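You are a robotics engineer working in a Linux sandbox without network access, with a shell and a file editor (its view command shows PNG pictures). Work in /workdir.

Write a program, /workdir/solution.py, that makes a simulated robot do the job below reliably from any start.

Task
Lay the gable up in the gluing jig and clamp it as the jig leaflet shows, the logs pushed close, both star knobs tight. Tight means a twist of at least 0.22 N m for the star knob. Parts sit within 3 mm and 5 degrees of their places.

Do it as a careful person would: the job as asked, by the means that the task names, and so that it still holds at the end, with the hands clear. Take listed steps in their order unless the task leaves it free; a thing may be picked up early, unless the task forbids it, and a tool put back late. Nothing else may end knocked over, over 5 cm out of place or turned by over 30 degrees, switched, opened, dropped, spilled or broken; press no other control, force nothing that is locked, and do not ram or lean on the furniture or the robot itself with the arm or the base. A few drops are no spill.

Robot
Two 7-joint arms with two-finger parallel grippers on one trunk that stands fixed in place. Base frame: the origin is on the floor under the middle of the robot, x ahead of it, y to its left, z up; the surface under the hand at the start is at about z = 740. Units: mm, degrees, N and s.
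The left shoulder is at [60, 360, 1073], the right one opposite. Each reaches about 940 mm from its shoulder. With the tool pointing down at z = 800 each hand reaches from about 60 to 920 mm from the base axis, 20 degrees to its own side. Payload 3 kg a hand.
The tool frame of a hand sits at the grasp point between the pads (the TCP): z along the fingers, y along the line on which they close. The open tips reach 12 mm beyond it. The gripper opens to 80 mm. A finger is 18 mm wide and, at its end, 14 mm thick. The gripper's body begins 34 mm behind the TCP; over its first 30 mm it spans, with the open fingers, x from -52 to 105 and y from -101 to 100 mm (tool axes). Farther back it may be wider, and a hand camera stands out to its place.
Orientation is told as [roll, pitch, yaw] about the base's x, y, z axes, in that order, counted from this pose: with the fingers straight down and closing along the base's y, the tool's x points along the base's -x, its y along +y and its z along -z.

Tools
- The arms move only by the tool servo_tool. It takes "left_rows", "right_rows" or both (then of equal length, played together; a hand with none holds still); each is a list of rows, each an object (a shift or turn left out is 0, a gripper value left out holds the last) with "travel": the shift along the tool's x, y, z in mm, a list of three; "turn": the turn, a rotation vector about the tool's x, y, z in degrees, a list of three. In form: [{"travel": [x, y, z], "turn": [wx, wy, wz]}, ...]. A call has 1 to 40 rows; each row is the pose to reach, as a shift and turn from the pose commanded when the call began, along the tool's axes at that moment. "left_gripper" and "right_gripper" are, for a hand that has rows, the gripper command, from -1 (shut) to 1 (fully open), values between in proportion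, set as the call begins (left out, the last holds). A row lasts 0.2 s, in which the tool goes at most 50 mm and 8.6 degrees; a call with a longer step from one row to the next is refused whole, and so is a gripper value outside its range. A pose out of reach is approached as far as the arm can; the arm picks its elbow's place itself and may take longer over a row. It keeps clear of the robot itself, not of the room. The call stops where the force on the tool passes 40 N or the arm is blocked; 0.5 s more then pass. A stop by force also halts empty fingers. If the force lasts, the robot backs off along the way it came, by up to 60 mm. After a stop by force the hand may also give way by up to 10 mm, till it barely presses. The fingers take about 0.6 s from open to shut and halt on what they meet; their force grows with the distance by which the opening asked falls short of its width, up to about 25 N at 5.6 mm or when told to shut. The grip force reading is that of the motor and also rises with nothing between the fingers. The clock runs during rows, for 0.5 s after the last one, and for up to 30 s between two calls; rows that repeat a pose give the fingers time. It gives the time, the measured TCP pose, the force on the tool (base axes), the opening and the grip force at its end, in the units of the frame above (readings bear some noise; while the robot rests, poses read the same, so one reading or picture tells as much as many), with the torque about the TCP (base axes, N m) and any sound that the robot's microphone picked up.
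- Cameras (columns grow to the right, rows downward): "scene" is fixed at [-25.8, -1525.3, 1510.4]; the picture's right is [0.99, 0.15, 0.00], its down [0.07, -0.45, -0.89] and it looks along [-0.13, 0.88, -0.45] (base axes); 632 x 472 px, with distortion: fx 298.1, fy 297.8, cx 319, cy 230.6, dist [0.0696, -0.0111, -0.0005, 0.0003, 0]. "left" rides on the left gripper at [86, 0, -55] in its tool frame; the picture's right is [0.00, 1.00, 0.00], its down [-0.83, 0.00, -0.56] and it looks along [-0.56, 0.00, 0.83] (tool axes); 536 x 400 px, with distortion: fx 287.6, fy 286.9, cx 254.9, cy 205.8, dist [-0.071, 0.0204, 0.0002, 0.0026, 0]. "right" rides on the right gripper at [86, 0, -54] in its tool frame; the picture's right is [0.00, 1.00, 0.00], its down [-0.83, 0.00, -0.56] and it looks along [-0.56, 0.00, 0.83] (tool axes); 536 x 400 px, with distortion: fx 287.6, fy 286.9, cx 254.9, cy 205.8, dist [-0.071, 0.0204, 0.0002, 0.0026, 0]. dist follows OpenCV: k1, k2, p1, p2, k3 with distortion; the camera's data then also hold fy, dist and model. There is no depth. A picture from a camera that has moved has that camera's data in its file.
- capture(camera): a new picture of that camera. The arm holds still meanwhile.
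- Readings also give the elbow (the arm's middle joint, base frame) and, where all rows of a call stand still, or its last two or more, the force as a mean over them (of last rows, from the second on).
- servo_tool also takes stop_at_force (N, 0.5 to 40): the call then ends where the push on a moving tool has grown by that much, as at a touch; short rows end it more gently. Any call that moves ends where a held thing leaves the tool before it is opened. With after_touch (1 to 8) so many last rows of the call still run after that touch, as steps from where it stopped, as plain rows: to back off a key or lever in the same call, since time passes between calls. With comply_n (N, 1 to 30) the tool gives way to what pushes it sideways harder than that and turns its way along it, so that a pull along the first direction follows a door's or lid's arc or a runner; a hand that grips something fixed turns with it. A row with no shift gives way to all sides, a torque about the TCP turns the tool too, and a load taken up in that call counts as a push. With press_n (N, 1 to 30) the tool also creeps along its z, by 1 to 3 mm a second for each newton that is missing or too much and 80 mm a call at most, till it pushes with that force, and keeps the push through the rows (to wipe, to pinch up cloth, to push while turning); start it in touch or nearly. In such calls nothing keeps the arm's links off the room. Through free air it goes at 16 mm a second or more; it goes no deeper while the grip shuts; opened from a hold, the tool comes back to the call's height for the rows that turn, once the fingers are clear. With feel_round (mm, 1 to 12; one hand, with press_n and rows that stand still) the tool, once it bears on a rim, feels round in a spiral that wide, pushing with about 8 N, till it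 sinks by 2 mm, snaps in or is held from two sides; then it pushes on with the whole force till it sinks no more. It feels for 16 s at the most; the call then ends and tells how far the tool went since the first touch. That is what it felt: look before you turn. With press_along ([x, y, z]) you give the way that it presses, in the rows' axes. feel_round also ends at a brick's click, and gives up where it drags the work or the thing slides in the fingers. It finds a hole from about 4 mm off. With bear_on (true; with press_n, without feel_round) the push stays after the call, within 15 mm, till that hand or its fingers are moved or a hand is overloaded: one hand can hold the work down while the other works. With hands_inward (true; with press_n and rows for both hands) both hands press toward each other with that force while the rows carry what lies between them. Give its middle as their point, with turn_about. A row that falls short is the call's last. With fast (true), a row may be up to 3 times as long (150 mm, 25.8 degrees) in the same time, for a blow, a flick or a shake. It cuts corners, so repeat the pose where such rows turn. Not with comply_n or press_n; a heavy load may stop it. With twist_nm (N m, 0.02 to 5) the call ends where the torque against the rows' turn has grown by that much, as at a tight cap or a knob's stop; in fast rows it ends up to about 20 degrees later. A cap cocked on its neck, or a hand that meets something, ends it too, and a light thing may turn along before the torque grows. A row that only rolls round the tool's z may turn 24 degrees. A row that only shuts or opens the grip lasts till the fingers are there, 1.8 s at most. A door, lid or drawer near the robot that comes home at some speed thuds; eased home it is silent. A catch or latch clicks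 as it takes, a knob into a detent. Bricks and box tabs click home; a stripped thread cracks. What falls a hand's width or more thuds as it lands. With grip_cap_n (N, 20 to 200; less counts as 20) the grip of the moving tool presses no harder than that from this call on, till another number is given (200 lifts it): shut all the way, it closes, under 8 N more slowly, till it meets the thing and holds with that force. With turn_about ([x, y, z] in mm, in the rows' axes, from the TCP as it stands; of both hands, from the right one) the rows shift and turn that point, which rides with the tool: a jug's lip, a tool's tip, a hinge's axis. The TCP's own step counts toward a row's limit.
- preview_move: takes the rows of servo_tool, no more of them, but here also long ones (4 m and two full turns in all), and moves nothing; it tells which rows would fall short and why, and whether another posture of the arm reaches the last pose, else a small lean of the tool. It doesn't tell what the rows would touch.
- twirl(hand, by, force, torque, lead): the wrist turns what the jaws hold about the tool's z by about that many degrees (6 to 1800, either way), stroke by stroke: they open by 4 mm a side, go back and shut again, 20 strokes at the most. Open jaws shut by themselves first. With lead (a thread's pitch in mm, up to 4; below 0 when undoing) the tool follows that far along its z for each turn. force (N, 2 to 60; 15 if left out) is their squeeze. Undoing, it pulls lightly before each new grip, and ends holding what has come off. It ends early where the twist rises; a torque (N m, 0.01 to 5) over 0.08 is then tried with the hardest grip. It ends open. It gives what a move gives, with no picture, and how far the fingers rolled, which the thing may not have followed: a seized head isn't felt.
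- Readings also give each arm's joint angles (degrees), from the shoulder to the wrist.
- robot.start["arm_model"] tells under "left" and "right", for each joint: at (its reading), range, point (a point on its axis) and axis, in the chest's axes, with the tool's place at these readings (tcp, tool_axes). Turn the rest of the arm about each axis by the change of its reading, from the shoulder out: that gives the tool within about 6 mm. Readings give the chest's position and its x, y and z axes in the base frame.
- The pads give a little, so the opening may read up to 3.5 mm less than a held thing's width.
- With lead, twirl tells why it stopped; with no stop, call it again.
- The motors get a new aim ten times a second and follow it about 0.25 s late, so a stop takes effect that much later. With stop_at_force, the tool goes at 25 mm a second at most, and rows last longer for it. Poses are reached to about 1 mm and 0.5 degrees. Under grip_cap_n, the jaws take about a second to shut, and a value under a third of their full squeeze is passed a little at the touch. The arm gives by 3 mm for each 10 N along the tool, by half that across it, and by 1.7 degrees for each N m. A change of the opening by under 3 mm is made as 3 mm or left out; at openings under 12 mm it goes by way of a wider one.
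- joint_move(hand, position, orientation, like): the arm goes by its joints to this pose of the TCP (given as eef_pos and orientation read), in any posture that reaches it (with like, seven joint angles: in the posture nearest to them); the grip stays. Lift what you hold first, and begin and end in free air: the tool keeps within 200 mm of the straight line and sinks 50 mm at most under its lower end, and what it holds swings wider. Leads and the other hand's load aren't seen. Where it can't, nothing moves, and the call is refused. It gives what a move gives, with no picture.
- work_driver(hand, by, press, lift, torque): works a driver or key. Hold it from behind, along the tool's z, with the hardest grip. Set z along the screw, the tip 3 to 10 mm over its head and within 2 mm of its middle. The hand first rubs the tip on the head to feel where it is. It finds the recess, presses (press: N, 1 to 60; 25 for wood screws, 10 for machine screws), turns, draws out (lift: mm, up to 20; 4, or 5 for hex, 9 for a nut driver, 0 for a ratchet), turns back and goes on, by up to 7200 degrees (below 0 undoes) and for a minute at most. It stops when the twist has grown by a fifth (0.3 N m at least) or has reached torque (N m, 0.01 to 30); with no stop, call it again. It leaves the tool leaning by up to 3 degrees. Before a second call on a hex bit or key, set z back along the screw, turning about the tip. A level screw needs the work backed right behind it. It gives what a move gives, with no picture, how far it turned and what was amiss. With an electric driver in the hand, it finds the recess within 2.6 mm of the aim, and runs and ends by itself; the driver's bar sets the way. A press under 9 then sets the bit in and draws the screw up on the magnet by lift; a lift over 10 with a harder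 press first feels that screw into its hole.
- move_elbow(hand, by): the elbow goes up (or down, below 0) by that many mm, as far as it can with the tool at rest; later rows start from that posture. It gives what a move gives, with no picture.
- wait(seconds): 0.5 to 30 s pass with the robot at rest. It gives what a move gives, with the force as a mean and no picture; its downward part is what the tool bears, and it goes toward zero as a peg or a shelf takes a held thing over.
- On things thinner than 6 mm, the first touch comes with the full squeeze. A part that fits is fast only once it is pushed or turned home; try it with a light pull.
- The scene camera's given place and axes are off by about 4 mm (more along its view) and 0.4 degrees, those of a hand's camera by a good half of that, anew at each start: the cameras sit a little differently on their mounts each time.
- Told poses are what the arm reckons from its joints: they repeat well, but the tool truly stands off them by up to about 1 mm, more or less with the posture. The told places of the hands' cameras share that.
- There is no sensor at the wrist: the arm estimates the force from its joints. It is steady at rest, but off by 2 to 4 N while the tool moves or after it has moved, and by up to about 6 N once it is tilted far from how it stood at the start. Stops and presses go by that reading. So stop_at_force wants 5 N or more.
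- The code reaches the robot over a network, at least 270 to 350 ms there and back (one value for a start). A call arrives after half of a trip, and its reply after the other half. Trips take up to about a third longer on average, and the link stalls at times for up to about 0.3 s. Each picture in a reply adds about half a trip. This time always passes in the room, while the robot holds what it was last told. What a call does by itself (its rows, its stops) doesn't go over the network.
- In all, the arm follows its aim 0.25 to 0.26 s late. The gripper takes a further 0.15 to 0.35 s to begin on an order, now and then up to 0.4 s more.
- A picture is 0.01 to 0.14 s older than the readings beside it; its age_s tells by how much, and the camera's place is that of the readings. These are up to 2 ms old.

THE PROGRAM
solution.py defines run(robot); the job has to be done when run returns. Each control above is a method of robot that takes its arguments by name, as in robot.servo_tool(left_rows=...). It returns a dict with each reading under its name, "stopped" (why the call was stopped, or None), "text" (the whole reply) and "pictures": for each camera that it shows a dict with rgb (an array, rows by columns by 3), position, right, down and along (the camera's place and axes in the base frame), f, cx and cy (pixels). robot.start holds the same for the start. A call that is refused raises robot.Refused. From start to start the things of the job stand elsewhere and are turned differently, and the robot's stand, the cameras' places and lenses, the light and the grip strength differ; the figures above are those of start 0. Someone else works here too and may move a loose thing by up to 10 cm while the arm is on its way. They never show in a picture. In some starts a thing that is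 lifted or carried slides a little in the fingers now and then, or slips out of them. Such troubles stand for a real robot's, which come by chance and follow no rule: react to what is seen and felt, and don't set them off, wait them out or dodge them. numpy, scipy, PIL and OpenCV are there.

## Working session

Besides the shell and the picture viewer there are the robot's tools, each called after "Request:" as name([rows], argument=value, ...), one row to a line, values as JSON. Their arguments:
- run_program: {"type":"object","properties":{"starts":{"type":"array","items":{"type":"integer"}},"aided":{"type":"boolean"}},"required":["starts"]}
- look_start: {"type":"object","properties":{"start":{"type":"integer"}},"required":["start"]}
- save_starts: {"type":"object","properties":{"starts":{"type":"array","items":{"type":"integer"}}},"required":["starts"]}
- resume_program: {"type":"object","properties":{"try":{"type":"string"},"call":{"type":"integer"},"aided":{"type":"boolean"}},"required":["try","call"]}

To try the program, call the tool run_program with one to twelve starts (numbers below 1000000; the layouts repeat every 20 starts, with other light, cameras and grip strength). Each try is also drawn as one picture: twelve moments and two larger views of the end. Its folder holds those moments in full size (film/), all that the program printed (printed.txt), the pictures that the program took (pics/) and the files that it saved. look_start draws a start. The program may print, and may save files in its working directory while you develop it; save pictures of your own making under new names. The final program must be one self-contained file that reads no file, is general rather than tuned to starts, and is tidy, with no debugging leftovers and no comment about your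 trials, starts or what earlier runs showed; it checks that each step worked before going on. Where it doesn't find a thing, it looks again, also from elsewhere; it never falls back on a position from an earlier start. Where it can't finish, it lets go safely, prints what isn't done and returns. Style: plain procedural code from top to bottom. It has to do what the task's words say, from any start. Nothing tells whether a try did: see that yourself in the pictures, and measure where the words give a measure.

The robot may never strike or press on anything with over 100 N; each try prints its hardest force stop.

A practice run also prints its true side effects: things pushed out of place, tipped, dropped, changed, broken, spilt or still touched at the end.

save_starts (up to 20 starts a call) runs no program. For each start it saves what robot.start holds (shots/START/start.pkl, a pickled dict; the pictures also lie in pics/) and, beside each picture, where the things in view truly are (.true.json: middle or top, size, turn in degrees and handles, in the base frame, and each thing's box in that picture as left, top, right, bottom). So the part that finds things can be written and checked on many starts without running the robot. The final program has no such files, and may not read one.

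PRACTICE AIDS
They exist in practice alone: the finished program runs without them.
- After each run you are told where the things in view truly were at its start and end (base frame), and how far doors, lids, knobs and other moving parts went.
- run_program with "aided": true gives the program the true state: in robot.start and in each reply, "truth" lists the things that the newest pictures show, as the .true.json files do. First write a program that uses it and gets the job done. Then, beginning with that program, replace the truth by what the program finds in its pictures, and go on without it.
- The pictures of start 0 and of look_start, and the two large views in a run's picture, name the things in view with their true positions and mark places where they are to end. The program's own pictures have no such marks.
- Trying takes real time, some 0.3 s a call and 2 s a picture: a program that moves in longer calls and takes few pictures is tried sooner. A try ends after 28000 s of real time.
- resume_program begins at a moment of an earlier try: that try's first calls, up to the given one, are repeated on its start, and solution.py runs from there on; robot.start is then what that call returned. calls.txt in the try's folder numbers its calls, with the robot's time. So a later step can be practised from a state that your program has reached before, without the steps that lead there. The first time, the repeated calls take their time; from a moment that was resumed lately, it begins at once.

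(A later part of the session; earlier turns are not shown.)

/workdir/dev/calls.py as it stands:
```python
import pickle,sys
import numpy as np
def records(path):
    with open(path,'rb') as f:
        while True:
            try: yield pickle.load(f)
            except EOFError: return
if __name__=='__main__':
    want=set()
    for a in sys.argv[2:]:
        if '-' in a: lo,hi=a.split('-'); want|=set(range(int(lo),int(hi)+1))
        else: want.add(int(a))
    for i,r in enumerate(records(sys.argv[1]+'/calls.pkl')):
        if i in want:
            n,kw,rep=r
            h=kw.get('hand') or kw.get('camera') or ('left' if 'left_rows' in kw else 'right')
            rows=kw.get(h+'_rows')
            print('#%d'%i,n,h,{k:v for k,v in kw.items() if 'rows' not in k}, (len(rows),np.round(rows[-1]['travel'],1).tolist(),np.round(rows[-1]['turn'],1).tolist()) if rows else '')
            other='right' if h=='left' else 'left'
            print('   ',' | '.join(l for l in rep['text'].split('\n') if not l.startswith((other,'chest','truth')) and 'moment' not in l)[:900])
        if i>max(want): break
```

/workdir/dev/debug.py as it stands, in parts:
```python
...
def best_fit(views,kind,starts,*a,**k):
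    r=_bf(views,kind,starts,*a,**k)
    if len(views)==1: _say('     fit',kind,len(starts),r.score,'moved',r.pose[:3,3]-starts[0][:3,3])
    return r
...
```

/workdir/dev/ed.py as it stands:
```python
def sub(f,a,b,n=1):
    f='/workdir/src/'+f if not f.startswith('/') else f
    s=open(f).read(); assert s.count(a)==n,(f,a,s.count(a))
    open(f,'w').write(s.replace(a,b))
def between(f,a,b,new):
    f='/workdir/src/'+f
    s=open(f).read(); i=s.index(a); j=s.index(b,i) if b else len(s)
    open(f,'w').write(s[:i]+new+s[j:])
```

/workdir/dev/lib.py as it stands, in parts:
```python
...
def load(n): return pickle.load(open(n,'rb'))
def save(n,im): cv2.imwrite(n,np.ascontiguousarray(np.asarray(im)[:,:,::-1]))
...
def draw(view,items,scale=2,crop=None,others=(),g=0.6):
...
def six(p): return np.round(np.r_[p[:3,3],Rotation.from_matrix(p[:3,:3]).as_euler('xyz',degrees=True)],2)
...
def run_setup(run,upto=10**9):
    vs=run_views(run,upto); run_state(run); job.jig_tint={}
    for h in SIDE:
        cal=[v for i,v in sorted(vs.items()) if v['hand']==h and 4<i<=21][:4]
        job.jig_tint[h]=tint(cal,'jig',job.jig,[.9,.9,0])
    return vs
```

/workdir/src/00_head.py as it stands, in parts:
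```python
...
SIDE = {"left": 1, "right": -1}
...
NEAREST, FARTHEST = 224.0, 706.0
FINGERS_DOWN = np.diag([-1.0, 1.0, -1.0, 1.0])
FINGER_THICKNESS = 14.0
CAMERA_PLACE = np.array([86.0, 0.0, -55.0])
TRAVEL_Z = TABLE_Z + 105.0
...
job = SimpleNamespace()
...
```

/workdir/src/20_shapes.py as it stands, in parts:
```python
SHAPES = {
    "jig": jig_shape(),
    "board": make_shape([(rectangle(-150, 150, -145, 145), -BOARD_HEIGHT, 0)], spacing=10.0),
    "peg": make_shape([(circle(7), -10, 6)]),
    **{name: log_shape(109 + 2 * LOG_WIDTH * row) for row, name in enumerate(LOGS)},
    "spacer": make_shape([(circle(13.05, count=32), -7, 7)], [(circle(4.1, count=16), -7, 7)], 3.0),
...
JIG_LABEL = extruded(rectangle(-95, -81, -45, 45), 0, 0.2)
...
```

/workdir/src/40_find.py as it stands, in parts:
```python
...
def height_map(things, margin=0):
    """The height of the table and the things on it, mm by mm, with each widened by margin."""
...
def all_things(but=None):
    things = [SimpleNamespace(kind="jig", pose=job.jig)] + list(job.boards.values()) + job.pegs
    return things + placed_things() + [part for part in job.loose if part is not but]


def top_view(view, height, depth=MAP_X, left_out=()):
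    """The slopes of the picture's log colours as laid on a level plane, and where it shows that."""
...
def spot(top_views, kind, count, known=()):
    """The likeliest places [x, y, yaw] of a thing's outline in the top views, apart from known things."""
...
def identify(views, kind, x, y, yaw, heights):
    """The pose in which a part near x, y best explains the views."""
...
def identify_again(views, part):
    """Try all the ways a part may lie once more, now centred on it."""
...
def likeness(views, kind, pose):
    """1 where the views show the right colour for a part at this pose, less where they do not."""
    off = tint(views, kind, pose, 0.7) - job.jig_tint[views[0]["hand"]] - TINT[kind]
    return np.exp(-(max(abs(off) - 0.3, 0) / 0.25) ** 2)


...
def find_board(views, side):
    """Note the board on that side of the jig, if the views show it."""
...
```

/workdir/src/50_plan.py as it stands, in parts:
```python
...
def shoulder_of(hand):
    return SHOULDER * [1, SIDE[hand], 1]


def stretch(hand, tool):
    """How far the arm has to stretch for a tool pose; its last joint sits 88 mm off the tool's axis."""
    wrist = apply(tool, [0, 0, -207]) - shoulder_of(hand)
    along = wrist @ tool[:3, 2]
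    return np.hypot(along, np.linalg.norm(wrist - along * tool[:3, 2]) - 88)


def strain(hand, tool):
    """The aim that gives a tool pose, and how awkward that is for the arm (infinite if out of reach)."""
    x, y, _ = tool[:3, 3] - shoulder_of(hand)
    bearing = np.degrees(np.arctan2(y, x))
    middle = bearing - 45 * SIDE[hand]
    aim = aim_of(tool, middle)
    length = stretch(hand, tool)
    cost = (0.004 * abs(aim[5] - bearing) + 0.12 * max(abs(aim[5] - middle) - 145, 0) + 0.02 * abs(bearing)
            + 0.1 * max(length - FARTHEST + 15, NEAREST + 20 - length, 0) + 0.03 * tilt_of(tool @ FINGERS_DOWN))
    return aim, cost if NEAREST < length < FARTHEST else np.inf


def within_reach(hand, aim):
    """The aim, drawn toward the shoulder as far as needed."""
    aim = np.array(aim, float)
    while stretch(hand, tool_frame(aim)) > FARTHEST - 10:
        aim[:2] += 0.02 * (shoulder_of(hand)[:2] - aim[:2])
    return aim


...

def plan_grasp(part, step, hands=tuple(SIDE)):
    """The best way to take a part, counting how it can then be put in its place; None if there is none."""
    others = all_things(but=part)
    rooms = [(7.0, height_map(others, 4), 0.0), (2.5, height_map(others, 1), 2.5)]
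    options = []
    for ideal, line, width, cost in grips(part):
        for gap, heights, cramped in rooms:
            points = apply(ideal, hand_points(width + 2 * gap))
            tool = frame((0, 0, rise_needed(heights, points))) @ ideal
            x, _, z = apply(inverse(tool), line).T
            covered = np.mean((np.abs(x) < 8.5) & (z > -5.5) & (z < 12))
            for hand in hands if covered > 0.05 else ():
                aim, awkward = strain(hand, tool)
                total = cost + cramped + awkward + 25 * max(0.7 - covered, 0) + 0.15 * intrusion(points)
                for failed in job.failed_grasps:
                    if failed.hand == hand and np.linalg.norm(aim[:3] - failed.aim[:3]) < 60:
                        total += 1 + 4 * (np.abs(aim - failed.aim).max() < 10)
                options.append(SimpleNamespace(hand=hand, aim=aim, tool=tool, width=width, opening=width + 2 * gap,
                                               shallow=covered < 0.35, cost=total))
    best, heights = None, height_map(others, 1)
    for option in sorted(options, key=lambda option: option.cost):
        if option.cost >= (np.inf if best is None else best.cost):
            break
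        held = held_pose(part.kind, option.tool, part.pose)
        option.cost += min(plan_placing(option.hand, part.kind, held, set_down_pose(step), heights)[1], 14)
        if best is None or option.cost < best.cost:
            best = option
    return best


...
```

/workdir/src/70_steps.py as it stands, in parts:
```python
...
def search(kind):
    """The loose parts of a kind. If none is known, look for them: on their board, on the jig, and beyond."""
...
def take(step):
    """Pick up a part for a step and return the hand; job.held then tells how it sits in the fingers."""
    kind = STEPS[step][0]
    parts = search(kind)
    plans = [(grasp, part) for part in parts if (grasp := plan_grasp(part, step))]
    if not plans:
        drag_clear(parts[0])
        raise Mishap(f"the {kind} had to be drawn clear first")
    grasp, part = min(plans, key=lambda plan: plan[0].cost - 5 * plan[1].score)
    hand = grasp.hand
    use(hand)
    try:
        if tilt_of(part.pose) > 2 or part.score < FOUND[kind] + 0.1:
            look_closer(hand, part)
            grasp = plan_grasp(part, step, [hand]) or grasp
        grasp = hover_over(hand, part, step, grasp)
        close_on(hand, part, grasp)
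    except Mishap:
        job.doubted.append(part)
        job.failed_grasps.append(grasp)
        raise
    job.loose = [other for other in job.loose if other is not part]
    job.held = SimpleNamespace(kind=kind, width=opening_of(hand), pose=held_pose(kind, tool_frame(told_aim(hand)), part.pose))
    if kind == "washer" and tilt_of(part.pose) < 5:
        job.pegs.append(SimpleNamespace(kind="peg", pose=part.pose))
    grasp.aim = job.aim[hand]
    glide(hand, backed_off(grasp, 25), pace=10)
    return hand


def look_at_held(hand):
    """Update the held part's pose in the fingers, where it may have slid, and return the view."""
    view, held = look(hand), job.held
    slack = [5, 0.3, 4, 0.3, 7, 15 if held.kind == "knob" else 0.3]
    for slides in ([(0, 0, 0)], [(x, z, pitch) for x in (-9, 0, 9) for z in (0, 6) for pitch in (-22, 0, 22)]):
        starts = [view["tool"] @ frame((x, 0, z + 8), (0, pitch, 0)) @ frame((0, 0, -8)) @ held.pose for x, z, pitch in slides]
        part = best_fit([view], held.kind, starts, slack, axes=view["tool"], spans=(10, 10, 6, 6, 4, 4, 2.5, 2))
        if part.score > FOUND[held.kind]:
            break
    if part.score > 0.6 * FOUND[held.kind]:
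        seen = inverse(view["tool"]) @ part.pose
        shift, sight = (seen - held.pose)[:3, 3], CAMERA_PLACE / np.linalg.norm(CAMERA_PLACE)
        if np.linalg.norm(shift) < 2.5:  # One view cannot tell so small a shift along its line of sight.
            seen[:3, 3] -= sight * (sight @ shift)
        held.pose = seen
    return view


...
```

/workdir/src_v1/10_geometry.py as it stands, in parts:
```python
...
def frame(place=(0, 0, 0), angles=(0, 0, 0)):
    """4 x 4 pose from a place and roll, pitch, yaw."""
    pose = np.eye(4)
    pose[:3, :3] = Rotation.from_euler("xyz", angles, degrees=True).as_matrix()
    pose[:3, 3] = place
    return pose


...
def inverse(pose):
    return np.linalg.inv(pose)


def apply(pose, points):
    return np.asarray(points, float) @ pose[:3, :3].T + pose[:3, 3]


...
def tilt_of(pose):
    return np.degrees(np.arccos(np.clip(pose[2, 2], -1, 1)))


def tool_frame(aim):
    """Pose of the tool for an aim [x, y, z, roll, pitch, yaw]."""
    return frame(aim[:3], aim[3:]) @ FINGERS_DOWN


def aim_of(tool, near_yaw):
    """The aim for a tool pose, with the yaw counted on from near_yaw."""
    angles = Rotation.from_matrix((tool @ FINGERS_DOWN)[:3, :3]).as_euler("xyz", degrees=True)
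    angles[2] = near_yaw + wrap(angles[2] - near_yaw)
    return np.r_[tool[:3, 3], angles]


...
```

```bash
cd /workdir && export OMP_NUM_THREADS=1 && cat > dev/t_prev.py <<'E'
exec(open('dev/lib.py').read())
import re
out=load('runs/014_start125/prev.pkl')
P={'wrist':[0,0,-207],'cam':[105,0,-75],'b+':[0,100,-60],'b-':[0,-100,-60]}
rows=[]
for hand,own,aim,aims,text in out:
    m=re.search(r'\(row (\d+): ([^;]*)',text)
    a=aims[int(m[1])-1] if m else aim
    base=shoulder_of(hand)[:2]*[1,1 if own else -1]
    d=[np.linalg.norm(apply(tool_frame(a),p)[:2]-base) for p in P.values()]
    rows.append((own,m[2][-22:] if m else 'ok',round(min(d)),hand[0],np.round(d).astype(int).tolist(),np.round(a).astype(int).tolist(),round(stretch(hand,tool_frame(a))),m[1] if m else ''))
for own in (0,1):
    ok=[r for r in rows if r[0]==own and r[1]=='ok']; print('own',own,'ok',len(ok))
    for r in sorted(ok,key=lambda r:r[4][0])[:6]+sorted(ok,key=lambda r:r[2])[:6]: print('  ',*r[1:])
    for r in sorted([r for r in rows if r[0]==own and r[1]!='ok'],key=lambda r:r[2]): print('  ',*r[1:])
E
python dev/t_prev.py
```

```text
own 0 ok 43
   ok 120 l [175, 120, 246, 241] [301, -319, 765, -15, -20, 17] 598 
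   ok 115 l [175, 115, 255, 216] [290, -388, 765, 10, -14, -23] 700 
   ok 172 l [176, 172, 304, 184] [292, -254, 765, 17, -15, -22] 595 
   ok 151 r [187, 151, 243, 288] [325, 298, 765, -4, -24, 2] 617 
   ok 112 r [190, 246, 112, 305] [245, 250, 765, -5, 11, 73] 597 
   ok 125 r [195, 179, 125, 296] [242, 258, 765, -6, 3, 34] 586 
   ok 112 r [190, 246, 112, 305] [245, 250, 765, -5, 11, 73] 597 
   ok 115 l [175, 115, 255, 216] [290, -388, 765, 10, -14, -23] 700 
   ok 120 l [175, 120, 246, 241] [301, -319, 765, -15, -20, 17] 598 
   ok 122 r [203, 122, 262, 227] [293, 329, 765, 13, -7, -23] 609 
   ok 123 l [281, 123, 236, 217] [227, -318, 765, 2, 32, 7] 650 
   ok 125 r [195, 179, 125, 296] [242, 258, 765, -6, 3, 34] 586 
   uld meet the other arm 87 l [169, 223, 280, 87] [238, -297, 832, 3, 15, -87] 645 21
   uld meet the other arm 111 r [152, 221, 111, 297] [285, 344, 845, -21, -6, 82] 622 17
   uld meet the other arm 116 l [169, 116, 246, 234] [282, -268, 841, 8, -20, 14] 606 18
   uld meet the other arm 116 l [124, 116, 252, 181] [285, -369, 835, 10, -28, -30] 641 20
   uld meet the other arm 119 l [140, 253, 274, 119] [256, -284, 841, 22, 3, -96] 571 18
   uld meet the other arm 119 r [171, 119, 224, 256] [283, 274, 851, -9, -18, -7] 608 15
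   uld meet the other arm 121 l [121, 241, 179, 162] [209, -382, 825, 14, 8, -175] 623 23
   uld meet the other arm 122 r [171, 260, 122, 293] [262, 288, 832, -9, 10, 97] 614 21
   uld meet the other arm 131 l [138, 131, 264, 165] [278, -308, 828, 20, -16, -28] 632 22
   uld meet the other arm 133 r [181, 263, 133, 315] [287, 285, 841, -14, 13, 89] 627 18
   uld meet the other arm 140 r [168, 230, 140, 318] [307, 310, 845, -23, -9, 68] 605 17
   uld meet the other arm 142 l [142, 280, 175, 263] [269, -278, 828, -6, 24, -188] 575 22
   uld meet the other arm 143 r [187, 143, 228, 282] [314, 315, 848, -14, -16, 13] 648 16
   uld meet the other arm 149 r [181, 195, 149, 311] [285, 262, 845, -23, 3, 42] 626 17
   uld meet the other arm 149 r [168, 149, 188, 289] [301, 315, 848, -5, -24, 22] 593 16
    meet the robot's body 153 l [228, 283, 153, 260] [217, -279, 825, 17, -5, -188] 528 23
   uld meet the other arm 155 r [155, 275, 226, 177] [240, 319, 828, 0, 9, 183] 608 22
   uld meet the other arm 161 r [225, 283, 255, 161] [214, 278, 825, 4, -18, 186] 608 23
   uld meet the other arm 174 l [174, 292, 209, 219] [257, -373, 838, 9, 7, -183] 636 19
   uld meet the other arm 176 r [176, 290, 237, 189] [230, 264, 825, -4, 7, 164] 547 23
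   uld meet the other arm 179 l [195, 305, 179, 301] [263, -229, 825, 3, 21, -183] 507 23
   (1 is at the shoulder) 181 l [181, 308, 200, 305] [297, -239, 825, 4, 35, -180] 518 23
   uld meet the other arm 185 l [185, 326, 223, 308] [316, -253, 835, -2, 30, -182] 550 20
   uld meet the other arm 186 r [186, 307, 233, 223] [273, 366, 832, -3, 8, 183] 650 21
   uld meet the other arm 202 r [257, 340, 332, 202] [273, 217, 845, -9, 8, 185] 490 17
   uld meet the other arm 207 r [207, 338, 271, 244] [309, 295, 845, 22, 12, 183] 676 17
   uld meet the other arm 210 r [210, 330, 263, 236] [296, 342, 845, -1, 8, 184] 639 17
   uld meet the other arm 213 r [228, 341, 325, 213] [286, 217, 835, 4, 11, 184] 531 20
   uld meet the other arm 214 r [275, 332, 288, 214] [264, 285, 838, 5, -19, 185] 634 19
   uld meet the other arm 219 r [311, 338, 305, 219] [262, 264, 828, 13, -32, 181] 661 22
   uld meet the other arm 221 l [315, 319, 221, 270] [248, -320, 825, 19, -32, -193] 621 23
   uld meet the other arm 225 r [236, 344, 225, 307] [319, 343, 851, 15, 15, 158] 720 15
   uld meet the other arm 234 r [264, 364, 337, 234] [308, 238, 838, -6, 8, 184] 531 19
   uld meet the other arm 239 l [239, 344, 239, 282] [301, -335, 845, 3, 2, -186] 635 17
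   uld meet the other arm 244 r [244, 373, 344, 254] [337, 238, 845, 6, 15, 186] 567 17
   uld meet the other arm 247 r [324, 379, 352, 247] [297, 225, 841, -1, -17, 185] 573 18
   uld meet the other arm 247 r [327, 377, 345, 247] [294, 235, 845, -7, -16, 186] 559 17
   uld meet the other arm 255 r [272, 358, 288, 255] [307, 358, 835, -10, -5, 189] 650 20
   (1 is at the shoulder) 257 l [328, 391, 257, 364] [303, -207, 835, 8, -9, -183] 519 20
   uld meet the other arm 263 l [295, 386, 263, 339] [324, -256, 835, -7, -6, -184] 617 20
   uld meet the other arm 266 l [317, 368, 266, 299] [303, -332, 825, 10, -19, -186] 646 23
   uld meet the other arm 269 l [304, 367, 269, 288] [306, -358, 832, 18, -13, -186] 640 21
   (1 is at the shoulder) 272 l [324, 397, 272, 346] [335, -272, 845, 23, 0, -182] 540 17
   (1 is at the shoulder) 280 l [307, 395, 280, 333] [341, -303, 845, 14, -1, -183] 593 17
   (1 is at the shoulder) 289 l [320, 419, 289, 384] [348, -207, 841, -2, 1, -182] 555 18
   (1 is at the shoulder) 292 l [367, 416, 292, 367] [346, -277, 835, 19, -13, -190] 586 20
   (1 is at the shoulder) 296 r [354, 411, 345, 296] [347, 303, 838, -26, -8, 185] 579 19
own 1 ok 83
   ok 142 l [285, 142, 256, 246] [223, 205, 765, -35, 10, -46] 230 
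   ok 149 r [286, 210, 149, 309] [263, -342, 765, 29, -7, 64] 225 
   ok 170 l [288, 206, 170, 331] [254, 237, 765, -3, 31, 29] 228 
   ok 165 l [291, 165, 189, 281] [244, 417, 765, 24, 18, 54] 231 
   ok 147 r [291, 147, 260, 258] [261, -265, 765, 19, 18, 26] 228 
   ok 162 l [292, 296, 354, 162] [295, 297, 765, -12, -9, -112] 224 
   ok 135 r [294, 235, 304, 135] [245, -323, 765, -31, 0, -68] 235 
   ok 140 r [298, 140, 246, 239] [241, -305, 765, -3, 32, 14] 239 
   ok 142 l [285, 142, 256, 246] [223, 205, 765, -35, 10, -46] 230 
   ok 142 r [294, 142, 264, 232] [251, -297, 765, 8, 28, 8] 233 
   ok 147 r [291, 147, 260, 258] [261, -265, 765, 19, 18, 26] 228 
   ok 149 r [286, 210, 149, 309] [263, -342, 765, 29, -7, 64] 225 
   (1 is at the shoulder) 229 r [305, 347, 229, 307] [261, -247, 825, 0, -23, 182] 224 23
   (1 is at the shoulder) 247 r [308, 351, 247, 288] [272, -282, 828, 12, -21, 184] 228 22
    meet the robot's body 263 r [351, 378, 263, 333] [279, -227, 828, 14, -23, 184] 273 22
   (1 is at the shoulder) 274 r [357, 386, 274, 338] [294, -235, 825, -8, -30, 189] 280 23
   (1 is at the shoulder) 283 l [361, 387, 329, 283] [312, 288, 825, 3, -30, -181] 285 23
   (1 is at the shoulder) 293 r [326, 415, 293, 360] [341, -228, 832, -16, -10, 183] 242 21
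   (1 is at the shoulder) 300 l [338, 422, 368, 300] [341, 217, 832, 12, -10, -185] 253 21
```

```bash
cd /workdir && python - <<'E'
import sys; sys.path.insert(0,'dev')
from ed import *
between('50_plan.py','def strain','def within_reach','''def strain(hand, tool):
    """The aim that gives a tool pose, and how awkward that is for the arm (infinite if out of reach)."""
    x, y, _ = tool[:3, 3] - shoulder_of(hand)
    bearing = np.degrees(np.arctan2(y, x))
    middle = bearing - 45 * SIDE[hand]
    aim = aim_of(tool, middle)
    length = stretch(hand, tool)
    from_other_arm = np.linalg.norm((apply(tool, WRIST_PLACE) - shoulder_of(hand) * [1, -1, 1])[:2])
    if not NEAREST < length < FARTHEST or from_other_arm < 200:
        return aim, np.inf
    near_a_limit = max(length - FARTHEST + 15, NEAREST + 20 - length, 235 - from_other_arm, 0)
    return aim, (0.004 * abs(aim[5] - bearing) + 0.12 * max(abs(aim[5] - middle) - 145, 0) + 0.02 * abs(bearing)
                 + 0.1 * near_a_limit + 0.03 * tilt_of(tool @ FINGERS_DOWN))


''')
sub('50_plan.py','wrist = apply(tool, [0, 0, -207]) - shoulder_of(hand)','wrist = apply(tool, WRIST_PLACE) - shoulder_of(hand)')
sub('00_head.py','CAMERA_PLACE = np.array([86.0, 0.0, -55.0])','CAMERA_PLACE, WRIST_PLACE = np.array([86.0, 0.0, -55.0]), np.array([0.0, 0.0, -207.0])')
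sub('50_plan.py','''                for failed in job.failed_grasps:
                    if failed.hand == hand and np.linalg.norm(aim[:3] - failed.aim[:3]) < 60:
                        total += 1 + 4 * (np.abs(aim - failed.aim).max() < 10)
''','''                total += sum(max(6 - apart(tool, failed.tool) / 20, 0) for failed in job.failed_grasps if failed.hand == hand)
''')
sub('50_plan.py','def plan_grasp(','''def apart(tool, other):
    """How much two poses of the hand differ, at its grasp point, camera or wrist."""
    marks = [np.zeros(3), CAMERA_PLACE, WRIST_PLACE]
    return np.linalg.norm(apply(tool, marks) - apply(other, marks), axis=1).max()


def plan_grasp(''')
sub('70_steps.py','''    except Mishap:
        job.doubted.append(part)
        job.failed_grasps.append(grasp)
''','''    except Mishap as mishap:
        job.doubted += [] if isinstance(mishap, Shortfall) else [part]
        job.failed_grasps.append(grasp)
''')
E
grep -v "     fit\|  jig " runs/010_start139/trace.txt | sed -n 28,110p | cut -c1-250
```

```text
 321 #130 grasp spacer right [413.1, -327.3, 765.3, -0.0, -0.0, 0.8] open 40.1 cost 1.92 
 329 #134 TOOK spacer [0.0, 0.0, 8.2, -180.0, -0.2, 180.0] w 24.9
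 333 #136 held [-0.3, -0.1, 7.8, -180.0, -0.6, 180.0] world [595.2, 56.6, 836.4, 0.4, 0.8, 45.1] [([595.0, 56.0, 836.0], 170.0, 1), ([657.0, -286.0, 753.0], 90.0, 34)]
 340 #139 held [-0.1, 0.1, 8.1, 180.0, -0.5, 180.0] world [595.5, 55.5, 769.3, 0.4, -0.0, 45.0] [([596.0, 55.0, 768.0], 171.0, 0), ([657.0, -286.0, 753.0], 90.0, 34)]
 340 #139 thread True [595.5, 55.2, 777.4, 0.4, -0.5, 45.0] [595.3, 55.3, 776.6, 0.1, -0.5, 45.1]
 347 #143 CHECK spacer [0.7, -0.1, 0.0] -0.0 0.82
 347 #143 CHECK spacer [0.7, -0.1, 0.0] -0.0 0.82
 347 #143 CHECK eaves log [0.1, 0.1, -0.1] 0.08 0.68
 354 #147 closer spacer [656.6, -285.3, 754.6, -23.7, 24.2, -46.9] 0.64 [([596.0, 55.0, 768.0], 171.0, 0), ([657.0, -286.0, 753.0], 90.0, 34)]
 354 #147 grasp spacer right [657.9, -285.4, 763.0, 1.8, 9.3, 3.0] open 40.1 cost 6.15 
 358 #149 grasp spacer right [658.0, -285.5, 763.1, 1.9, 10.1, 2.8] open 40.1 cost 6.33 
 366 #153 TOOK spacer [0.2, 0.0, 9.3, 162.6, -16.6, -132.4] w 24.9
 371 #155 held [1.9, -0.0, 7.4, 162.2, -17.0, -132.3] world [596.3, -16.0, 838.0, -0.2, 0.3, 59.9] [([596.0, 55.0, 768.0], 171.0, 0), ([596.0, -13.0, 836.0], -168.0, 0)]
 374 #157    stop servo_tool [596.5, -15.6, 800.9] F [-0.3, 1.0, 0.3] w 24.9 stopped in row 7 (right hand): the force on the tool changed by as much as was asked; the commanded pose now l []
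 376 #158    stop servo_tool [596.9, -18.2, 794.0] F [0.2, 1.0, 0.0] w 24.9 stopped in row 3 (right hand): it sank and bears again, or is held from two sides; the commanded pose is now t []
 381 #159    stop servo_tool [597.0, -18.3, 793.6] F [0.7, 1.3, -1.0] w 24.9 stopped in row 4 (right hand): the force on the tool changed by as much as was asked; the commanded pose now l []
 383 #160    stop servo_tool [596.9, -19.3, 776.2] F [1.4, 1.0, 2.9] w 24.6 stopped in row 3 (right hand): it sank and bears again, or is held from two sides; the commanded pose is now t []
 388 #162 held [1.1, -0.0, 6.3, 160.4, -18.5, -131.7] world [596.5, -17.5, 770.4, -1.2, 1.5, 59.8] [([596.0, 55.0, 768.0], 171.0, 0), ([596.0, -15.0, 769.0], 180.0, 2)]
 388 #162 thread True [596.9, -19.0, 776.6, 0.2, -24.8, 104.8] [596.3, -16.2, 776.4, 0.2, -24.5, 104.9]
 396 #166 CHECK spacer [-1.3, -0.4, 0.0] 0.0 0.78
 396 #166 CHECK spacer [-1.3, -0.4, 0.0] 0.0 0.78
 396 #166 CHECK eaves log [-2.0, -0.7, 0.1] -0.47 0.61
 405 #171    stop servo_tool [432.3, 20.9, 778.1] F [-2.2, 0.3, 2.3] w 0.0 stopped in row 17 (right hand): the force on the tool changed by as much as was asked; the commanded pose now  []
 412 #172 PUSHED AGAIN 3
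 416 #174 grasp bar right [522.8, -344.7, 763.8, -0.1, -0.1, 76.8] open 35.5 cost 1.28 
 423 #178 TOOK bar [47.2, 0.0, 7.7, 180.0, -0.1, 180.0] w 21.0
 427 #180 held [47.2, 0.9, 7.6, 179.9, -0.2, -179.7] world [526.1, 54.4, 836.6, 0.0, 0.3, -1.7] [([526.0, 54.0, 836.0], -2.0, 0), ([450.0, -265.0, 755.0], -90.0, 0)]
 435 #183 held [47.2, 0.4, 7.7, 180.0, -0.0, -179.8] world [524.4, 53.5, 782.1, 0.1, 0.1, -1.6] [([525.0, 53.0, 782.0], -2.0, 0), ([450.0, -265.0, 755.0], -90.0, 0)]
 435 #183 thread True [571.6, 51.9, 789.7, 0.1, 0.1, -1.4] [570.9, 52.0, 789.6, 0.1, -0.1, -1.2]
 440 #187 CHECK bar [0.8, -0.5, 0.1] -0.06 0.62
 440 #187 CHECK bar [0.8, -0.5, 0.1] -0.06 0.62
 440 #187 CHECK eaves log [0.1, 0.2, -0.1] 0.04 0.66
 446 #189 grasp bar right [450.0, -311.4, 763.9, 0.0, 0.0, -90.0] open 35.5 cost 1.36 
 454 #193 TOOK bar [47.2, 0.0, 8.2, 180.0, -0.0, 180.0] w 21.3
 458 #195 held [47.5, 0.3, 8.6, 180.0, -0.2, 179.6] world [521.5, -16.3, 836.7, 0.2, 0.2, -1.1] [([525.0, 53.0, 781.0], -2.0, 0), ([522.0, -17.0, 836.0], -1.0, 0)]
 465 #198 held [46.9, -0.5, 7.8, -180.0, -0.4, 179.6] world [522.2, -16.7, 782.9, -0.1, 0.4, -1.5] [([525.0, 53.0, 781.0], -2.0, 0), ([522.0, -17.0, 782.0], -2.0, 0)]
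 465 #198 thread True [569.1, -17.7, 790.7, -0.1, 0.0, -1.9] [569.2, -17.7, 790.6, 0.0, 0.0, -1.9]
 470 #202 CHECK bar [0.5, -0.5, 0.0] 0.06 0.59
 470 #202 CHECK bar [0.5, -0.5, 0.0] 0.06 0.59
 470 #202 CHECK eaves log [0.1, 0.1, -0.1] 0.05 0.64
 475 #204 grasp washer right [519.9, -264.4, 767.5, 0.1, -0.0, 15.7] open 38.2 cost 1.07 
 483 #208 TOOK washer [0.3, 0.0, 7.4, -179.9, 0.2, -165.1] w 22.4
 486 #210 held [0.6, 0.2, 7.8, 180.0, -0.1, -165.1] world [548.6, 53.6, 837.6, 0.3, 0.4, 28.4] [([520.0, -195.0, 758.0], -90.0, 0), ([549.0, 53.0, 836.0], -62.0, 0)]
 492 #213 held [0.2, -0.0, 7.1, 179.9, -0.3, -165.1] world [549.4, 53.0, 794.0, 0.1, 0.1, 28.4] [([520.0, -195.0, 758.0], -90.0, 0), ([550.0, 53.0, 793.0], -62.0, 0)]
 492 #213 thread True [549.5, 53.1, 801.1, 0.1, -0.2, 43.3] [550.6, 53.1, 801.2, 0.1, 0.0, 43.2]
 498 #217 CHECK washer [0.4, -0.1, 0.0] -0.0 0.85
 498 #217 CHECK washer [0.4, -0.1, 0.0] -0.0 0.85
 498 #217 CHECK eaves log [0.1, 0.1, -0.1] 0.03 0.64
 502 #219 grasp washer right [519.8, -194.3, 767.7, 0.1, -0.1, 15.8] open 38.2 cost 1.15 
 510 #223 TOOK washer [0.4, 0.0, 8.2, -180.0, 0.0, -165.0] w 22.4
 513 #225 held [0.6, 0.2, 8.6, -179.9, 0.2, -165.0] world [547.0, -17.6, 837.0, 0.3, 0.0, 13.6] [([547.0, -18.0, 836.0], -77.0, 1), ([550.0, 53.0, 789.0], -62.0, 0)]
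 519 #228 held [0.5, 0.3, 8.4, -180.0, 0.1, -165.0] world [547.6, -17.5, 793.7, 0.4, 0.1, 13.6] [([548.0, -18.0, 793.0], -77.0, 1), ([550.0, 53.0, 789.0], -62.0, 0)]
 519 #228 thread True [548.2, -17.6, 802.1, 0.4, 0.1, 28.6] [548.3, -16.8, 801.4, 0.1, 0.4, 28.4]
 525 #232 CHECK washer [0.5, -0.9, 0.0] -0.0 0.69
 525 #232 CHECK washer [0.5, -0.9, 0.0] -0.0 0.69
 525 #232 CHECK eaves log [0.2, 0.1, -0.1] 0.03 0.64
 529 #234 grasp knob right [628.8, -233.1, 772.6, 0.0, -0.1, 6.7] open 47.8 cost 1.1 
 538 #238 TOOK knob [0.4, 0.0, 11.9, 180.0, 0.1, 164.9] w 34.7
 542 #240 held [0.5, 0.1, 12.1, -179.8, -0.7, 165.1] world [549.2, 53.6, 833.1, 0.1, 0.7, 58.3] [([550.0, 53.0, 832.0], -1.0, 0), ([327.0, -335.0, 750.0], 128.0, 0)]
 544 #242    stop servo_tool [550.2, 52.9, 821.3] F [0.8, -0.7, 1.4] w 34.7 stopped in row 8 (right hand): the force on the tool changed by as much as was asked; the commanded pose now l []
 546 #243 held [0.4, 0.0, 12.0, -179.9, -0.6, 165.3] world [549.9, 52.7, 809.3, -0.0, -0.0, 58.1] [([550.0, 53.0, 808.0], -1.0, 0), ([327.0, -335.0, 750.0], 128.0, 0)]
 546 #243 thread True [550.2, 52.9, 821.3, 0.0, -0.6, 43.4] [550.5, 52.9, 813.5, 0.1, -0.6, 43.4]
 546 #244    stop twirl [549.7, 52.6, 817.2] F [0.6, -0.9, -0.3] w 53.8  ['fingers rolled: 1040.0']
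 613 #245    stop twirl [549.4, 52.8, 813.7] F [0.2, 0.9, 0.6] w 53.8  ['fingers rolled: 900.0']
 677 #246    stop twirl [549.1, 53.3, 813.3] F [0.2, -1.3, 0.7] w 53.8 the twist at the wrist rose to the torque asked for ['fingers rolled: 235.0']
 719 #249 CHECK knob [-0.0, 0.1, -1.1] 0.0 0.53
 719 #249 CHECK knob [-0.0, 0.1, -1.1] 0.0 0.53
 735 #254 MISHAP in look_closer the knob is no longer where it was
 754 #263   loose 
 773 #271   loose 
 798 #280   loose 
 819 #289   loose knob [269,-313,755,15,34,-43] 0.32
 832 #293 MISHAP in look_closer the knob is no longer where it was
 843 #301   loose 
 862 #309   loose 
 886 #318   loose 
 908 #327   loose 
 926 #335   loose knob [328,-335,751,-2,5,129] 0.58
 943 #340 closer knob [327.1, -334.4, 751.9, 0.1, -0.1, 128.8] 0.57 [([550.0, 53.0, 801.0], -33.0, 0), ([327.0, -335.0, 750.0], 128.0, 0)]
 943 #340 grasp knob left [327.2, -334.4, 764.0, -0.1, 0.0, -66.2] open 47.8 cost 2.18 
 948 #342 grasp knob left [327.1, -334.5, 764.2, -0.1, 0.1, -66.2] open 47.8 cost 2.18 
 957 #346 TOOK knob [0.3, 0.0, 11.8, -180.0, -0.0, -15.0] w 34.7
 961 #348 held [0.2, 0.3, 11.7, 179.7, 1.0, -14.8] world [549.3, -16.1, 832.3, -0.2, -1.4, 163.7] [([550.0, 53.0, 801.0], -33.0, 0), ([549.0, -16.0, 831.0], 164.0, 0)]
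```

```bash
cd /workdir && grep "loose" runs/010_start139/trace.txt | sed -n 2,3p | cut -c1-420; grep "  jig " runs/010_start139/trace.txt | cut -c1-110 | sed -n 8,16p; python - <<'E'
import sys; sys.path.insert(0,'dev')
from calls import records
last=None
for i,r in enumerate(records('runs/010_start139/calls.pkl')):
    rep=r if i==0 else r[2]
    if rep.get('truth') and (i==0 or r[0]=='capture'):
        k=[(t['centre'],t['tilt']) for t in rep['truth'] if 'knob' in t['name'] and t['centre'][1]<-280]
        if k and k!=last: print(i,k); last=k
E
cat > dev/t_slip.py <<'E'
exec(open('dev/lib.py').read())
import re
for f in sorted(glob.glob('runs/0[01][09]_start*/trace.txt')):
    took=None
    for l in open(f):
        m=re.search(r'TOOK (.*?) (\[.*?\])',l)
        if m: kind=m[1]; t=eval(m[2]); took=frame(t[:3],t[3:]); first=True
        m=re.search(r'#(\d+) held (\[.*?\]) world (\[.*?\]) (\[.*\])',l)
        if m and first:
            first=False
            h,w,tr=eval(m[2]),eval(m[3]),eval(m[4]); H=frame(h[:3],h[3:]); W=frame(w[:3],w[3:]); tool=W@inverse(H)
            if not tr: continue
            c=min(tr,key=lambda t:np.linalg.norm(np.array(t[0])-w[:3]))
            loc=apply(inverse(tool),c[0]); e0=loc-took[:3,3]; e1=loc-H[:3,3]
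            if max(np.abs(e0).max(),np.abs(e1).max())>1.9: print(f[5:17],m[1],kind,'true-took',np.round(e0,1),'true-fit',np.round(e1,1),'turn',np.round(Rotation.from_matrix(H[:3,:3]@took[:3,:3].T).as_rotvec(degrees=True),1),'tilt',c[2],round(tilt_of(W)))
E
python dev/t_slip.py
```

```text
 268 #116   loose bar [512,-390,756,0,0,77] 0.84 | bar [450,-264,756,0,0,-90] 0.78 | washer [520,-264,760,0,0,0] 0.89 | washer [520,-194,760,0,0,0] 0.87 | spacer [416,-380,757,0,0,1] 0.89 | spacer [657,-285,754,0,33,0] 0.58 | knob [629,-233,760,0,0,22] 0.56
 301 #128   loose bar [512,-390,756,0,0,77] 0.86 | bar [450,-264,756,0,0,-90] 0.70 | washer [520,-264,760,0,0,1] 0.88 | washer [520,-194,760,0,0,1] 0.83 | spacer [413,-327,757,0,0,0] 0.85 | spacer [657,-285,755,-23,24,-46] 0.60 | knob [629,-233,760,0,0,21] 0.54 | knob [273,-104,756,28,45,-35] 0.27
 248 #107   jig [519.4, 20.4, 762.3, 0.0, 0.2, 0.1] [([520.0, 20.0, 771.0], -90.0, 0)]
 333 #136   jig [519.5, 20.3, 762.0, 0.0, 0.2, 0.1] [([520.0, 20.0, 771.0], -90.0, 0)]
 347 #143   jig [518.9, 20.6, 762.1, 0.0, 0.2, 0.1] [([520.0, 20.0, 771.0], -90.0, 0)]
 371 #155   jig [519.7, 20.2, 762.1, 0.0, 0.2, -0.1] [([520.0, 20.0, 771.0], -90.0, 0)]
 396 #166   jig [516.2, 19.1, 762.0, 0.0, 0.2, -1.4] [([515.0, 19.0, 771.0], -92.0, 0)]
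 427 #180   jig [514.6, 19.2, 762.0, 0.0, 0.2, -1.5] [([515.0, 19.0, 771.0], -92.0, 0)]
 440 #187   jig [514.3, 19.0, 762.1, 0.0, 0.2, -1.5] [([515.0, 19.0, 771.0], -92.0, 0)]
 458 #195   jig [514.4, 19.4, 762.0, 0.0, 0.2, -1.5] [([515.0, 19.0, 771.0], -92.0, 0)]
 470 #202   jig [514.3, 19.1, 762.1, 0.0, 0.2, -1.5] [([515.0, 19.0, 771.0], -92.0, 0)]
0 [([327.0, -335.0, 750.0], 0)]
009_start100 36 peak log true-took [ 0.8 -0.5  3.4] true-fit [ 0.9 -0.5  1.4] turn [ 0.1 -0.5 -0.2] tilt 0 0
009_start100 93 eaves log true-took [ 0.8 -0.3  2.3] true-fit [ 0.7 -0.1  0.7] turn [-0.  -0.5 -0.1] tilt 0 0
009_start100 121 spacer true-took [ 0.1 -0.5  1.3] true-fit [-1.6 -0.5  2.2] turn [ 0.   0.8 -0. ] tilt 0 1
009_start100 178 bar true-took [-0.5 -0.7 -1.9] true-fit [-1.4 -0.3  0.9] turn [-0.1 -0.1 -0.1] tilt 3 0
009_start104 36 peak log true-took [-0.1  0.1 -1.4] true-fit [ 2.1 -0.1 -2.3] turn [ 0.  -1.2  0.4] tilt 0 1
009_start104 78 lower log true-took [ 0.3  0.2 -1.1] true-fit [ 1.3  0.1 -2. ] turn [ 0.  -0.3  0.1] tilt 0 0
009_start104 97 eaves log true-took [ 0.7  0.2 -1.5] true-fit [ 0.6 -0.  -2.3] turn [-0.   0.2  0.3] tilt 1 0
009_start104 142 spacer true-took [-1.5  1.2 -0.7] true-fit [-2.2  1.   0.2] turn [-0.   0.4 -0. ] tilt 0 0
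009_start105 142 upper log true-took [-0.5 -0.7  4.2] true-fit [-0.2 -0.7  0.9] turn [-0.1 -0.6  0.1] tilt 0 0
009_start109 155 bar true-took [-0.3 -0.1  3.2] true-fit [-1.1 -0.1  1.3] turn [-0.  -2.2 -0.2] tilt 2 2
009_start109 188 washer true-took [ 0.4  0.3 -1.6] true-fit [ 0.8 -0.2 -2.4] turn [ 0.  -0.1 -0. ] tilt 0 0
009_start109 203 washer true-took [ 0.1 -0.1 -1.3] true-fit [ 0.4 -0.2 -2. ] turn [-0.1 -0.  -0. ] tilt 0 0
009_start109 235 knob true-took [ 0.2 -0.2 -1.6] true-fit [ 1.4 -0.4 -2.2] turn [ 0.  -0.4  0.1] tilt 0 1
009_start111 138 spacer true-took [ 1.  -0.2  1.3] true-fit [-0.6 -0.6  2.6] turn [ 0.   0.4 -0. ] tilt 0 1
010_start123 74 lower log true-took [ 0.6  0.  -2.3] true-fit [ 0.7  0.1 -2.1] turn [-0.1  0.2  0. ] tilt 0 0
010_start123 166 bar true-took [-1.  -0.3  2. ] true-fit [-1.8 -0.2  0.7] turn [ 0.  -2.5  0.1] tilt 2 3
010_start123 202 washer true-took [-0.   0.5  0.1] true-fit [ 3.  -0.1 -1.7] turn [ 0.  -1.2  0. ] tilt 0 1
010_start126 148 spacer true-took [ 0.1 -1.  -0.2] true-fit [-1.4 -0.6  2. ] turn [-0.   0.9  0. ] tilt 0 1
010_start133 162 bar true-took [-0.1 -0.2  4.9] true-fit [-0.1 -0.2  0.5] turn [ 0.  -4.5  0.1] tilt 5 5
010_start133 183 bar true-took [ 0.3 -0.1  2.1] true-fit [-0.7  0.1  0.5] turn [ 0.  -2.4  0.2] tilt 3 2
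010_start139 155 spacer true-took [-0.2 -0.5  1.1] true-fit [-1.9 -0.5  3. ] turn [-0.   0.6 -0. ] tilt 0 0
010_start139 210 washer true-took [ 0.4 -0.5  2. ] true-fit [ 0.1 -0.7  1.6] turn [0.  0.3 0. ] tilt 0 0
```

```bash
cd /workdir && export OMP_NUM_THREADS=1 OPENBLAS_NUM_THREADS=1 && python - <<'E'
import sys; sys.path.insert(0,'dev')
from ed import *
sub('70_steps.py','''        shift, sight = (seen - held.pose)[:3, 3], CAMERA_PLACE / np.linalg.norm(CAMERA_PLACE)
        if np.linalg.norm(shift) < 2.5:  # One view cannot tell so small a shift along its line of sight.
            seen[:3, 3] -= sight * (sight @ shift)
        held.pose = seen
''','''        # One view tells the distance poorly, and a part slides downward rather than sideways.
        sight, sideways = CAMERA_PLACE / np.linalg.norm(CAMERA_PLACE), np.cross(view["tool"][2, :3], [0, 1, 0])
        nearer = sideways @ (seen - held.pose)[:3, 3] * (sideways @ sight) / ((sideways @ sight) ** 2 + 0.08)
        held.pose = frame(-sight * nearer * (abs(nearer) < 4)) @ seen
''')
E
cat > dev/t_k.py <<'E'
exec(open('dev/lib.py').read())
vs=run_setup('runs/010_start139',340)
ks=sorted(vs)
for last in (116,128,263,335):
    views=[vs[k] for k in ks if k<=last][-4:]
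    find_board(views,-1); print(six(job.boards[-1].pose))
    tops=[top_view(v,job.table_z+21,job.jig[0,3]+np.array([-270,195]),[apply(job.jig, piece) for piece in SHAPES["jig"]["pieces"][1:] + [JIG_LABEL]]) for v in views]
    heights=height_map(all_things())
    for x,y,yaw in spot(tops,'knob',11,[]):
        lk=likeness(views,'knob',frame((x,y,job.table_z+14),(0,0,yaw)))
        p=identify(views,'knob',x,y,yaw,heights); q=identify_again(views,p)
        print(last,(int(x),int(y)),round(lk,2),np.round(six(p.pose)),round(p.score,2),np.round(six(q.pose)),round(q.score,2),round(likeness(views,'knob',q.pose),2))
    t=best_fit(views,'knob',[frame((327,-335,751),(0,0,r)) for r in (0,30)],[3,3,1,1,1,16],whole=True); print('true',six(t.pose),t.score,likeness(views,'knob',t.pose))
    if last==116: save('dev/o.png',np.vstack([np.hstack([draw(v,[('knob',t.pose)],scale=1) for v in views[k:k+2]]) for k in (0,2)]))
E
python dev/t_k.py
```

```text
[ 500.07 -284.23  749.76    0.03   -0.04    0.09]
116 (628, -232) 1.0 [ 629. -233.  761.    0.    0.   22.] 0.55 [ 629. -233.  761.    0.    0.   22.] 0.55 1.0
116 (336, -324) 1.0 [ 334. -322.  752.   -0.   -0.   -0.] 0.21 [ 333. -322.  752.   -0.   -0.    4.] 0.23 1.0
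116 (472, -442) 0.92 [ 473. -444.  756.  -12.   37.   -7.] 0.16 [ 474. -445.  754.  -12.   36.   -7.] 0.17 0.93
116 (518, -618) 0.96 [ 520. -620.  757.    4.   36. -137.] 0.15 [ 521. -623.  757.    7.   35. -143.] 0.18 0.92
116 (436, -130) 0.96 [ 435. -132.  758.   27.   36.  134.] 0.22 [ 435. -131.  757.   -6.   45.   84.] 0.23 0.93
116 (278, -54) 1.0 [ 276.  -55.  755.   20.   32. -101.] 0.19 [ 276.  -55.  755.   19.   28. -101.] 0.21 1.0
116 (630, -618) 0.98 [ 632. -619.  756.   -2.   36. -137.] 0.17 [ 633. -621.  756.    5.   35.  145.] 0.18 0.99
116 (678, -616) 0.9 [ 675. -617.  752.    0.   -0.    2.] 0.13 [ 674. -616.  752.    0.   -0.    2.] 0.13 0.91
116 (544, -130) 0.95 [ 540. -132.  761.    8.   38.  103.] 0.15 [ 541. -132.  759.   26.   38.  128.] 0.2 0.9
116 (668, -466) 0.89 [ 670. -468.  757.   21.   42.   32.] 0.19 [ 667. -466.  755.   19.   25. -146.] 0.13 0.88
116 (692, -18) 0.12 [694. -17. 756.  25.  32. -93.] 0.25 [694. -17. 755.  26.  33. -93.] 0.27 0.11
true [ 327.63 -334.41  751.77   -0.24   -0.38    8.31] 0.6728697273185104 1.0
[ 499.95 -284.3   749.75    0.02   -0.03    0.11]
128 (628, -232) 1.0 [ 629. -233.  761.    0.   -0.   22.] 0.54 [ 629. -233.  761.    0.   -0.   21.] 0.54 1.0
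128 (472, -442) 0.93 [ 471. -443.  761.  -10.   41.   -9.] 0.17 [ 471. -443.  761.  -10.   42.  -10.] 0.18 0.95
128 (336, -324) 1.0 [ 335. -326.  751.   -5.   19.  -92.] 0.21 [ 335. -327.  749.   -5.   19.  -92.] 0.24 1.0
128 (278, -62) 1.0 [277. -61. 756.  23.  43. -46.] 0.18 [276. -61. 756.  24.  45. -44.] 0.17 1.0
128 (518, -618) 0.97 [ 520. -621.  758.    6.   37.  145.] 0.17 [ 521. -624.  756.    5.   40.  143.] 0.18 0.97
128 (434, -130) 0.95 [ 433. -131.  757.   30.   37.  137.] 0.22 [ 432. -130.  755.   30.   38.  137.] 0.23 0.93
128 (628, -618) 0.99 [ 625. -617.  752.   -0.   -0.    1.] 0.15 [ 626. -620.  757.    4.   37.   90.] 0.18 1.0
128 (678, -616) 0.93 [ 675. -616.  752.    0.    0.    3.] 0.12 [ 674. -613.  753.   21.   36.  -57.] 0.18 0.94
128 (538, -130) 0.95 [ 539. -130.  759.   -3.   42.   83.] 0.14 [ 540. -131.  759.    7.   43.   97.] 0.15 0.92
128 (276, -106) 1.0 [ 273. -105.  756.   27.   43.  -37.] 0.26 [ 273. -104.  756.   28.   44.  -35.] 0.27 1.0
128 (278, -40) 1.0 [ 277.  -39.  755.   16.   33. -108.] 0.14 [277. -40. 756.  10.  37. -50.] 0.21 1.0
true [ 327.23 -334.55  751.32   -0.26   -0.42    8.56] 0.6862498569847144 1.0
[ 499.8  -284.33  749.78    0.06   -0.04    0.1 ]
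263 (588, -18) 0.01 [589. -17. 778.  35.  35. 139.] 0.3 [589. -17. 778.  35.  35. 140.] 0.3 0.0
263 (564, -16) 0.05 [565. -16. 782.  21.  31. 127.] 0.22 [563. -19. 785.  26.  28. 135.] 0.27 0.0
263 (336, -324) 1.0 [ 335. -327.  750.   -6.   20.  -92.] 0.22 [ 335. -327.  749.   -6.   20.  -91.] 0.2 1.0
263 (278, -62) 1.0 [277. -61. 756.  -5.  35.  45.] 0.15 [278. -61. 755.  26.  32. -59.] 0.15 1.0
263 (630, -618) 0.99 [ 631. -617.  752.    0.   -0.   -1.] 0.14 [ 632. -614.  755.   19.   30.  -67.] 0.15 0.99
263 (518, -618) 0.94 [ 520. -619.  757.    4.   31.  146.] 0.17 [ 521. -619.  757.    3.   30.  146.] 0.18 0.96
263 (680, -618) 0.91 [ 677. -617.  752.   -0.    0.   -1.] 0.13 [ 677. -615.  755.   13.   30.  -60.] 0.14 0.9
263 (474, -130) 0.96 [ 475. -131.  758.    1.   42.   91.] 0.18 [ 476. -132.  758.   27.   39.  128.] 0.23 0.93
263 (440, -468) 0.55 [ 441. -470.  756.    8.   35.  -77.] 0.08 [ 440. -469.  752.    0.    0.  -77.] 0.1 0.58
263 (426, -132) 0.96 [ 427. -132.  758.   20.   40.  124.] 0.21 [ 429. -132.  758.   18.   41.  121.] 0.23 0.91
263 (668, -470) 0.89 [ 671. -473.  757.   -3.   44.   -5.] 0.17 [ 668. -470.  753.   12.   33. -144.] 0.12 0.88
true [ 327.41 -334.3   751.93   -0.08   -0.3     8.67] 0.6951572696820834 1.0
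[ 500.17 -284.06  749.93    0.02    0.01    0.09]
335 (694, -138) 1.0 [ 691. -141.  760.   -1.   49.  130.] 0.11 [ 688. -143.  757.   15.   37.  143.] 0.11 0.98
335 (590, -16) 0.01 [589. -13. 778.   1.  42.  90.] 0.49 [588. -12. 777.   1.  42.  90.] 0.51 0.0
335 (338, -340) 1.0 [ 336. -337.  753.   11.   30.   97.] 0.18 [ 328. -335.  752.    1.    5. -173.] 0.58 1.0
335 (664, -622) 1.0 [ 666. -624.  757.   -8.   37.   85.] 0.18 [ 665. -626.  756.   21.   39.   78.] 0.22 1.0
335 (676, -524) 0.89 [ 678. -527.  750.   40.   39.   49.] 0.13 [ 677. -527.  757.   28.   44.   36.] 0.15 0.87
335 (566, -14) 0.02 [565. -12. 778.   1.  41.  90.] 0.5 [565. -12. 778.   1.  42.  90.] 0.5 0.0
335 (432, -132) 0.98 [ 429. -132.  761.    2.   22.  -90.] 0.16 [ 429. -131.  760.    1.   22.  -91.] 0.16 0.99
335 (472, -132) 0.92 [ 471. -134.  761.   20.   34.  125.] 0.17 [ 470. -135.  762.   22.   34.  125.] 0.18 0.92
335 (692, -72) 0.11 [691. -72. 757.  17.  34. -96.] 0.28 [691. -72. 757.  18.  34. -95.] 0.29 0.12
335 (456, -116) 0.75 [ 456. -117.  766.    4.   19.  -99.] 0.16 [ 456. -117.  766.    5.   19. -100.] 0.16 0.72
335 (692, -622) 0.97 [ 690. -626.  756.   25.   40.   79.] 0.16 [ 689. -628.  756.   23.   28.  136.] 0.17 0.96
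true [ 327.26 -334.66  751.28   -0.31   -0.17    8.66] 0.7320866659616462 1.0
```

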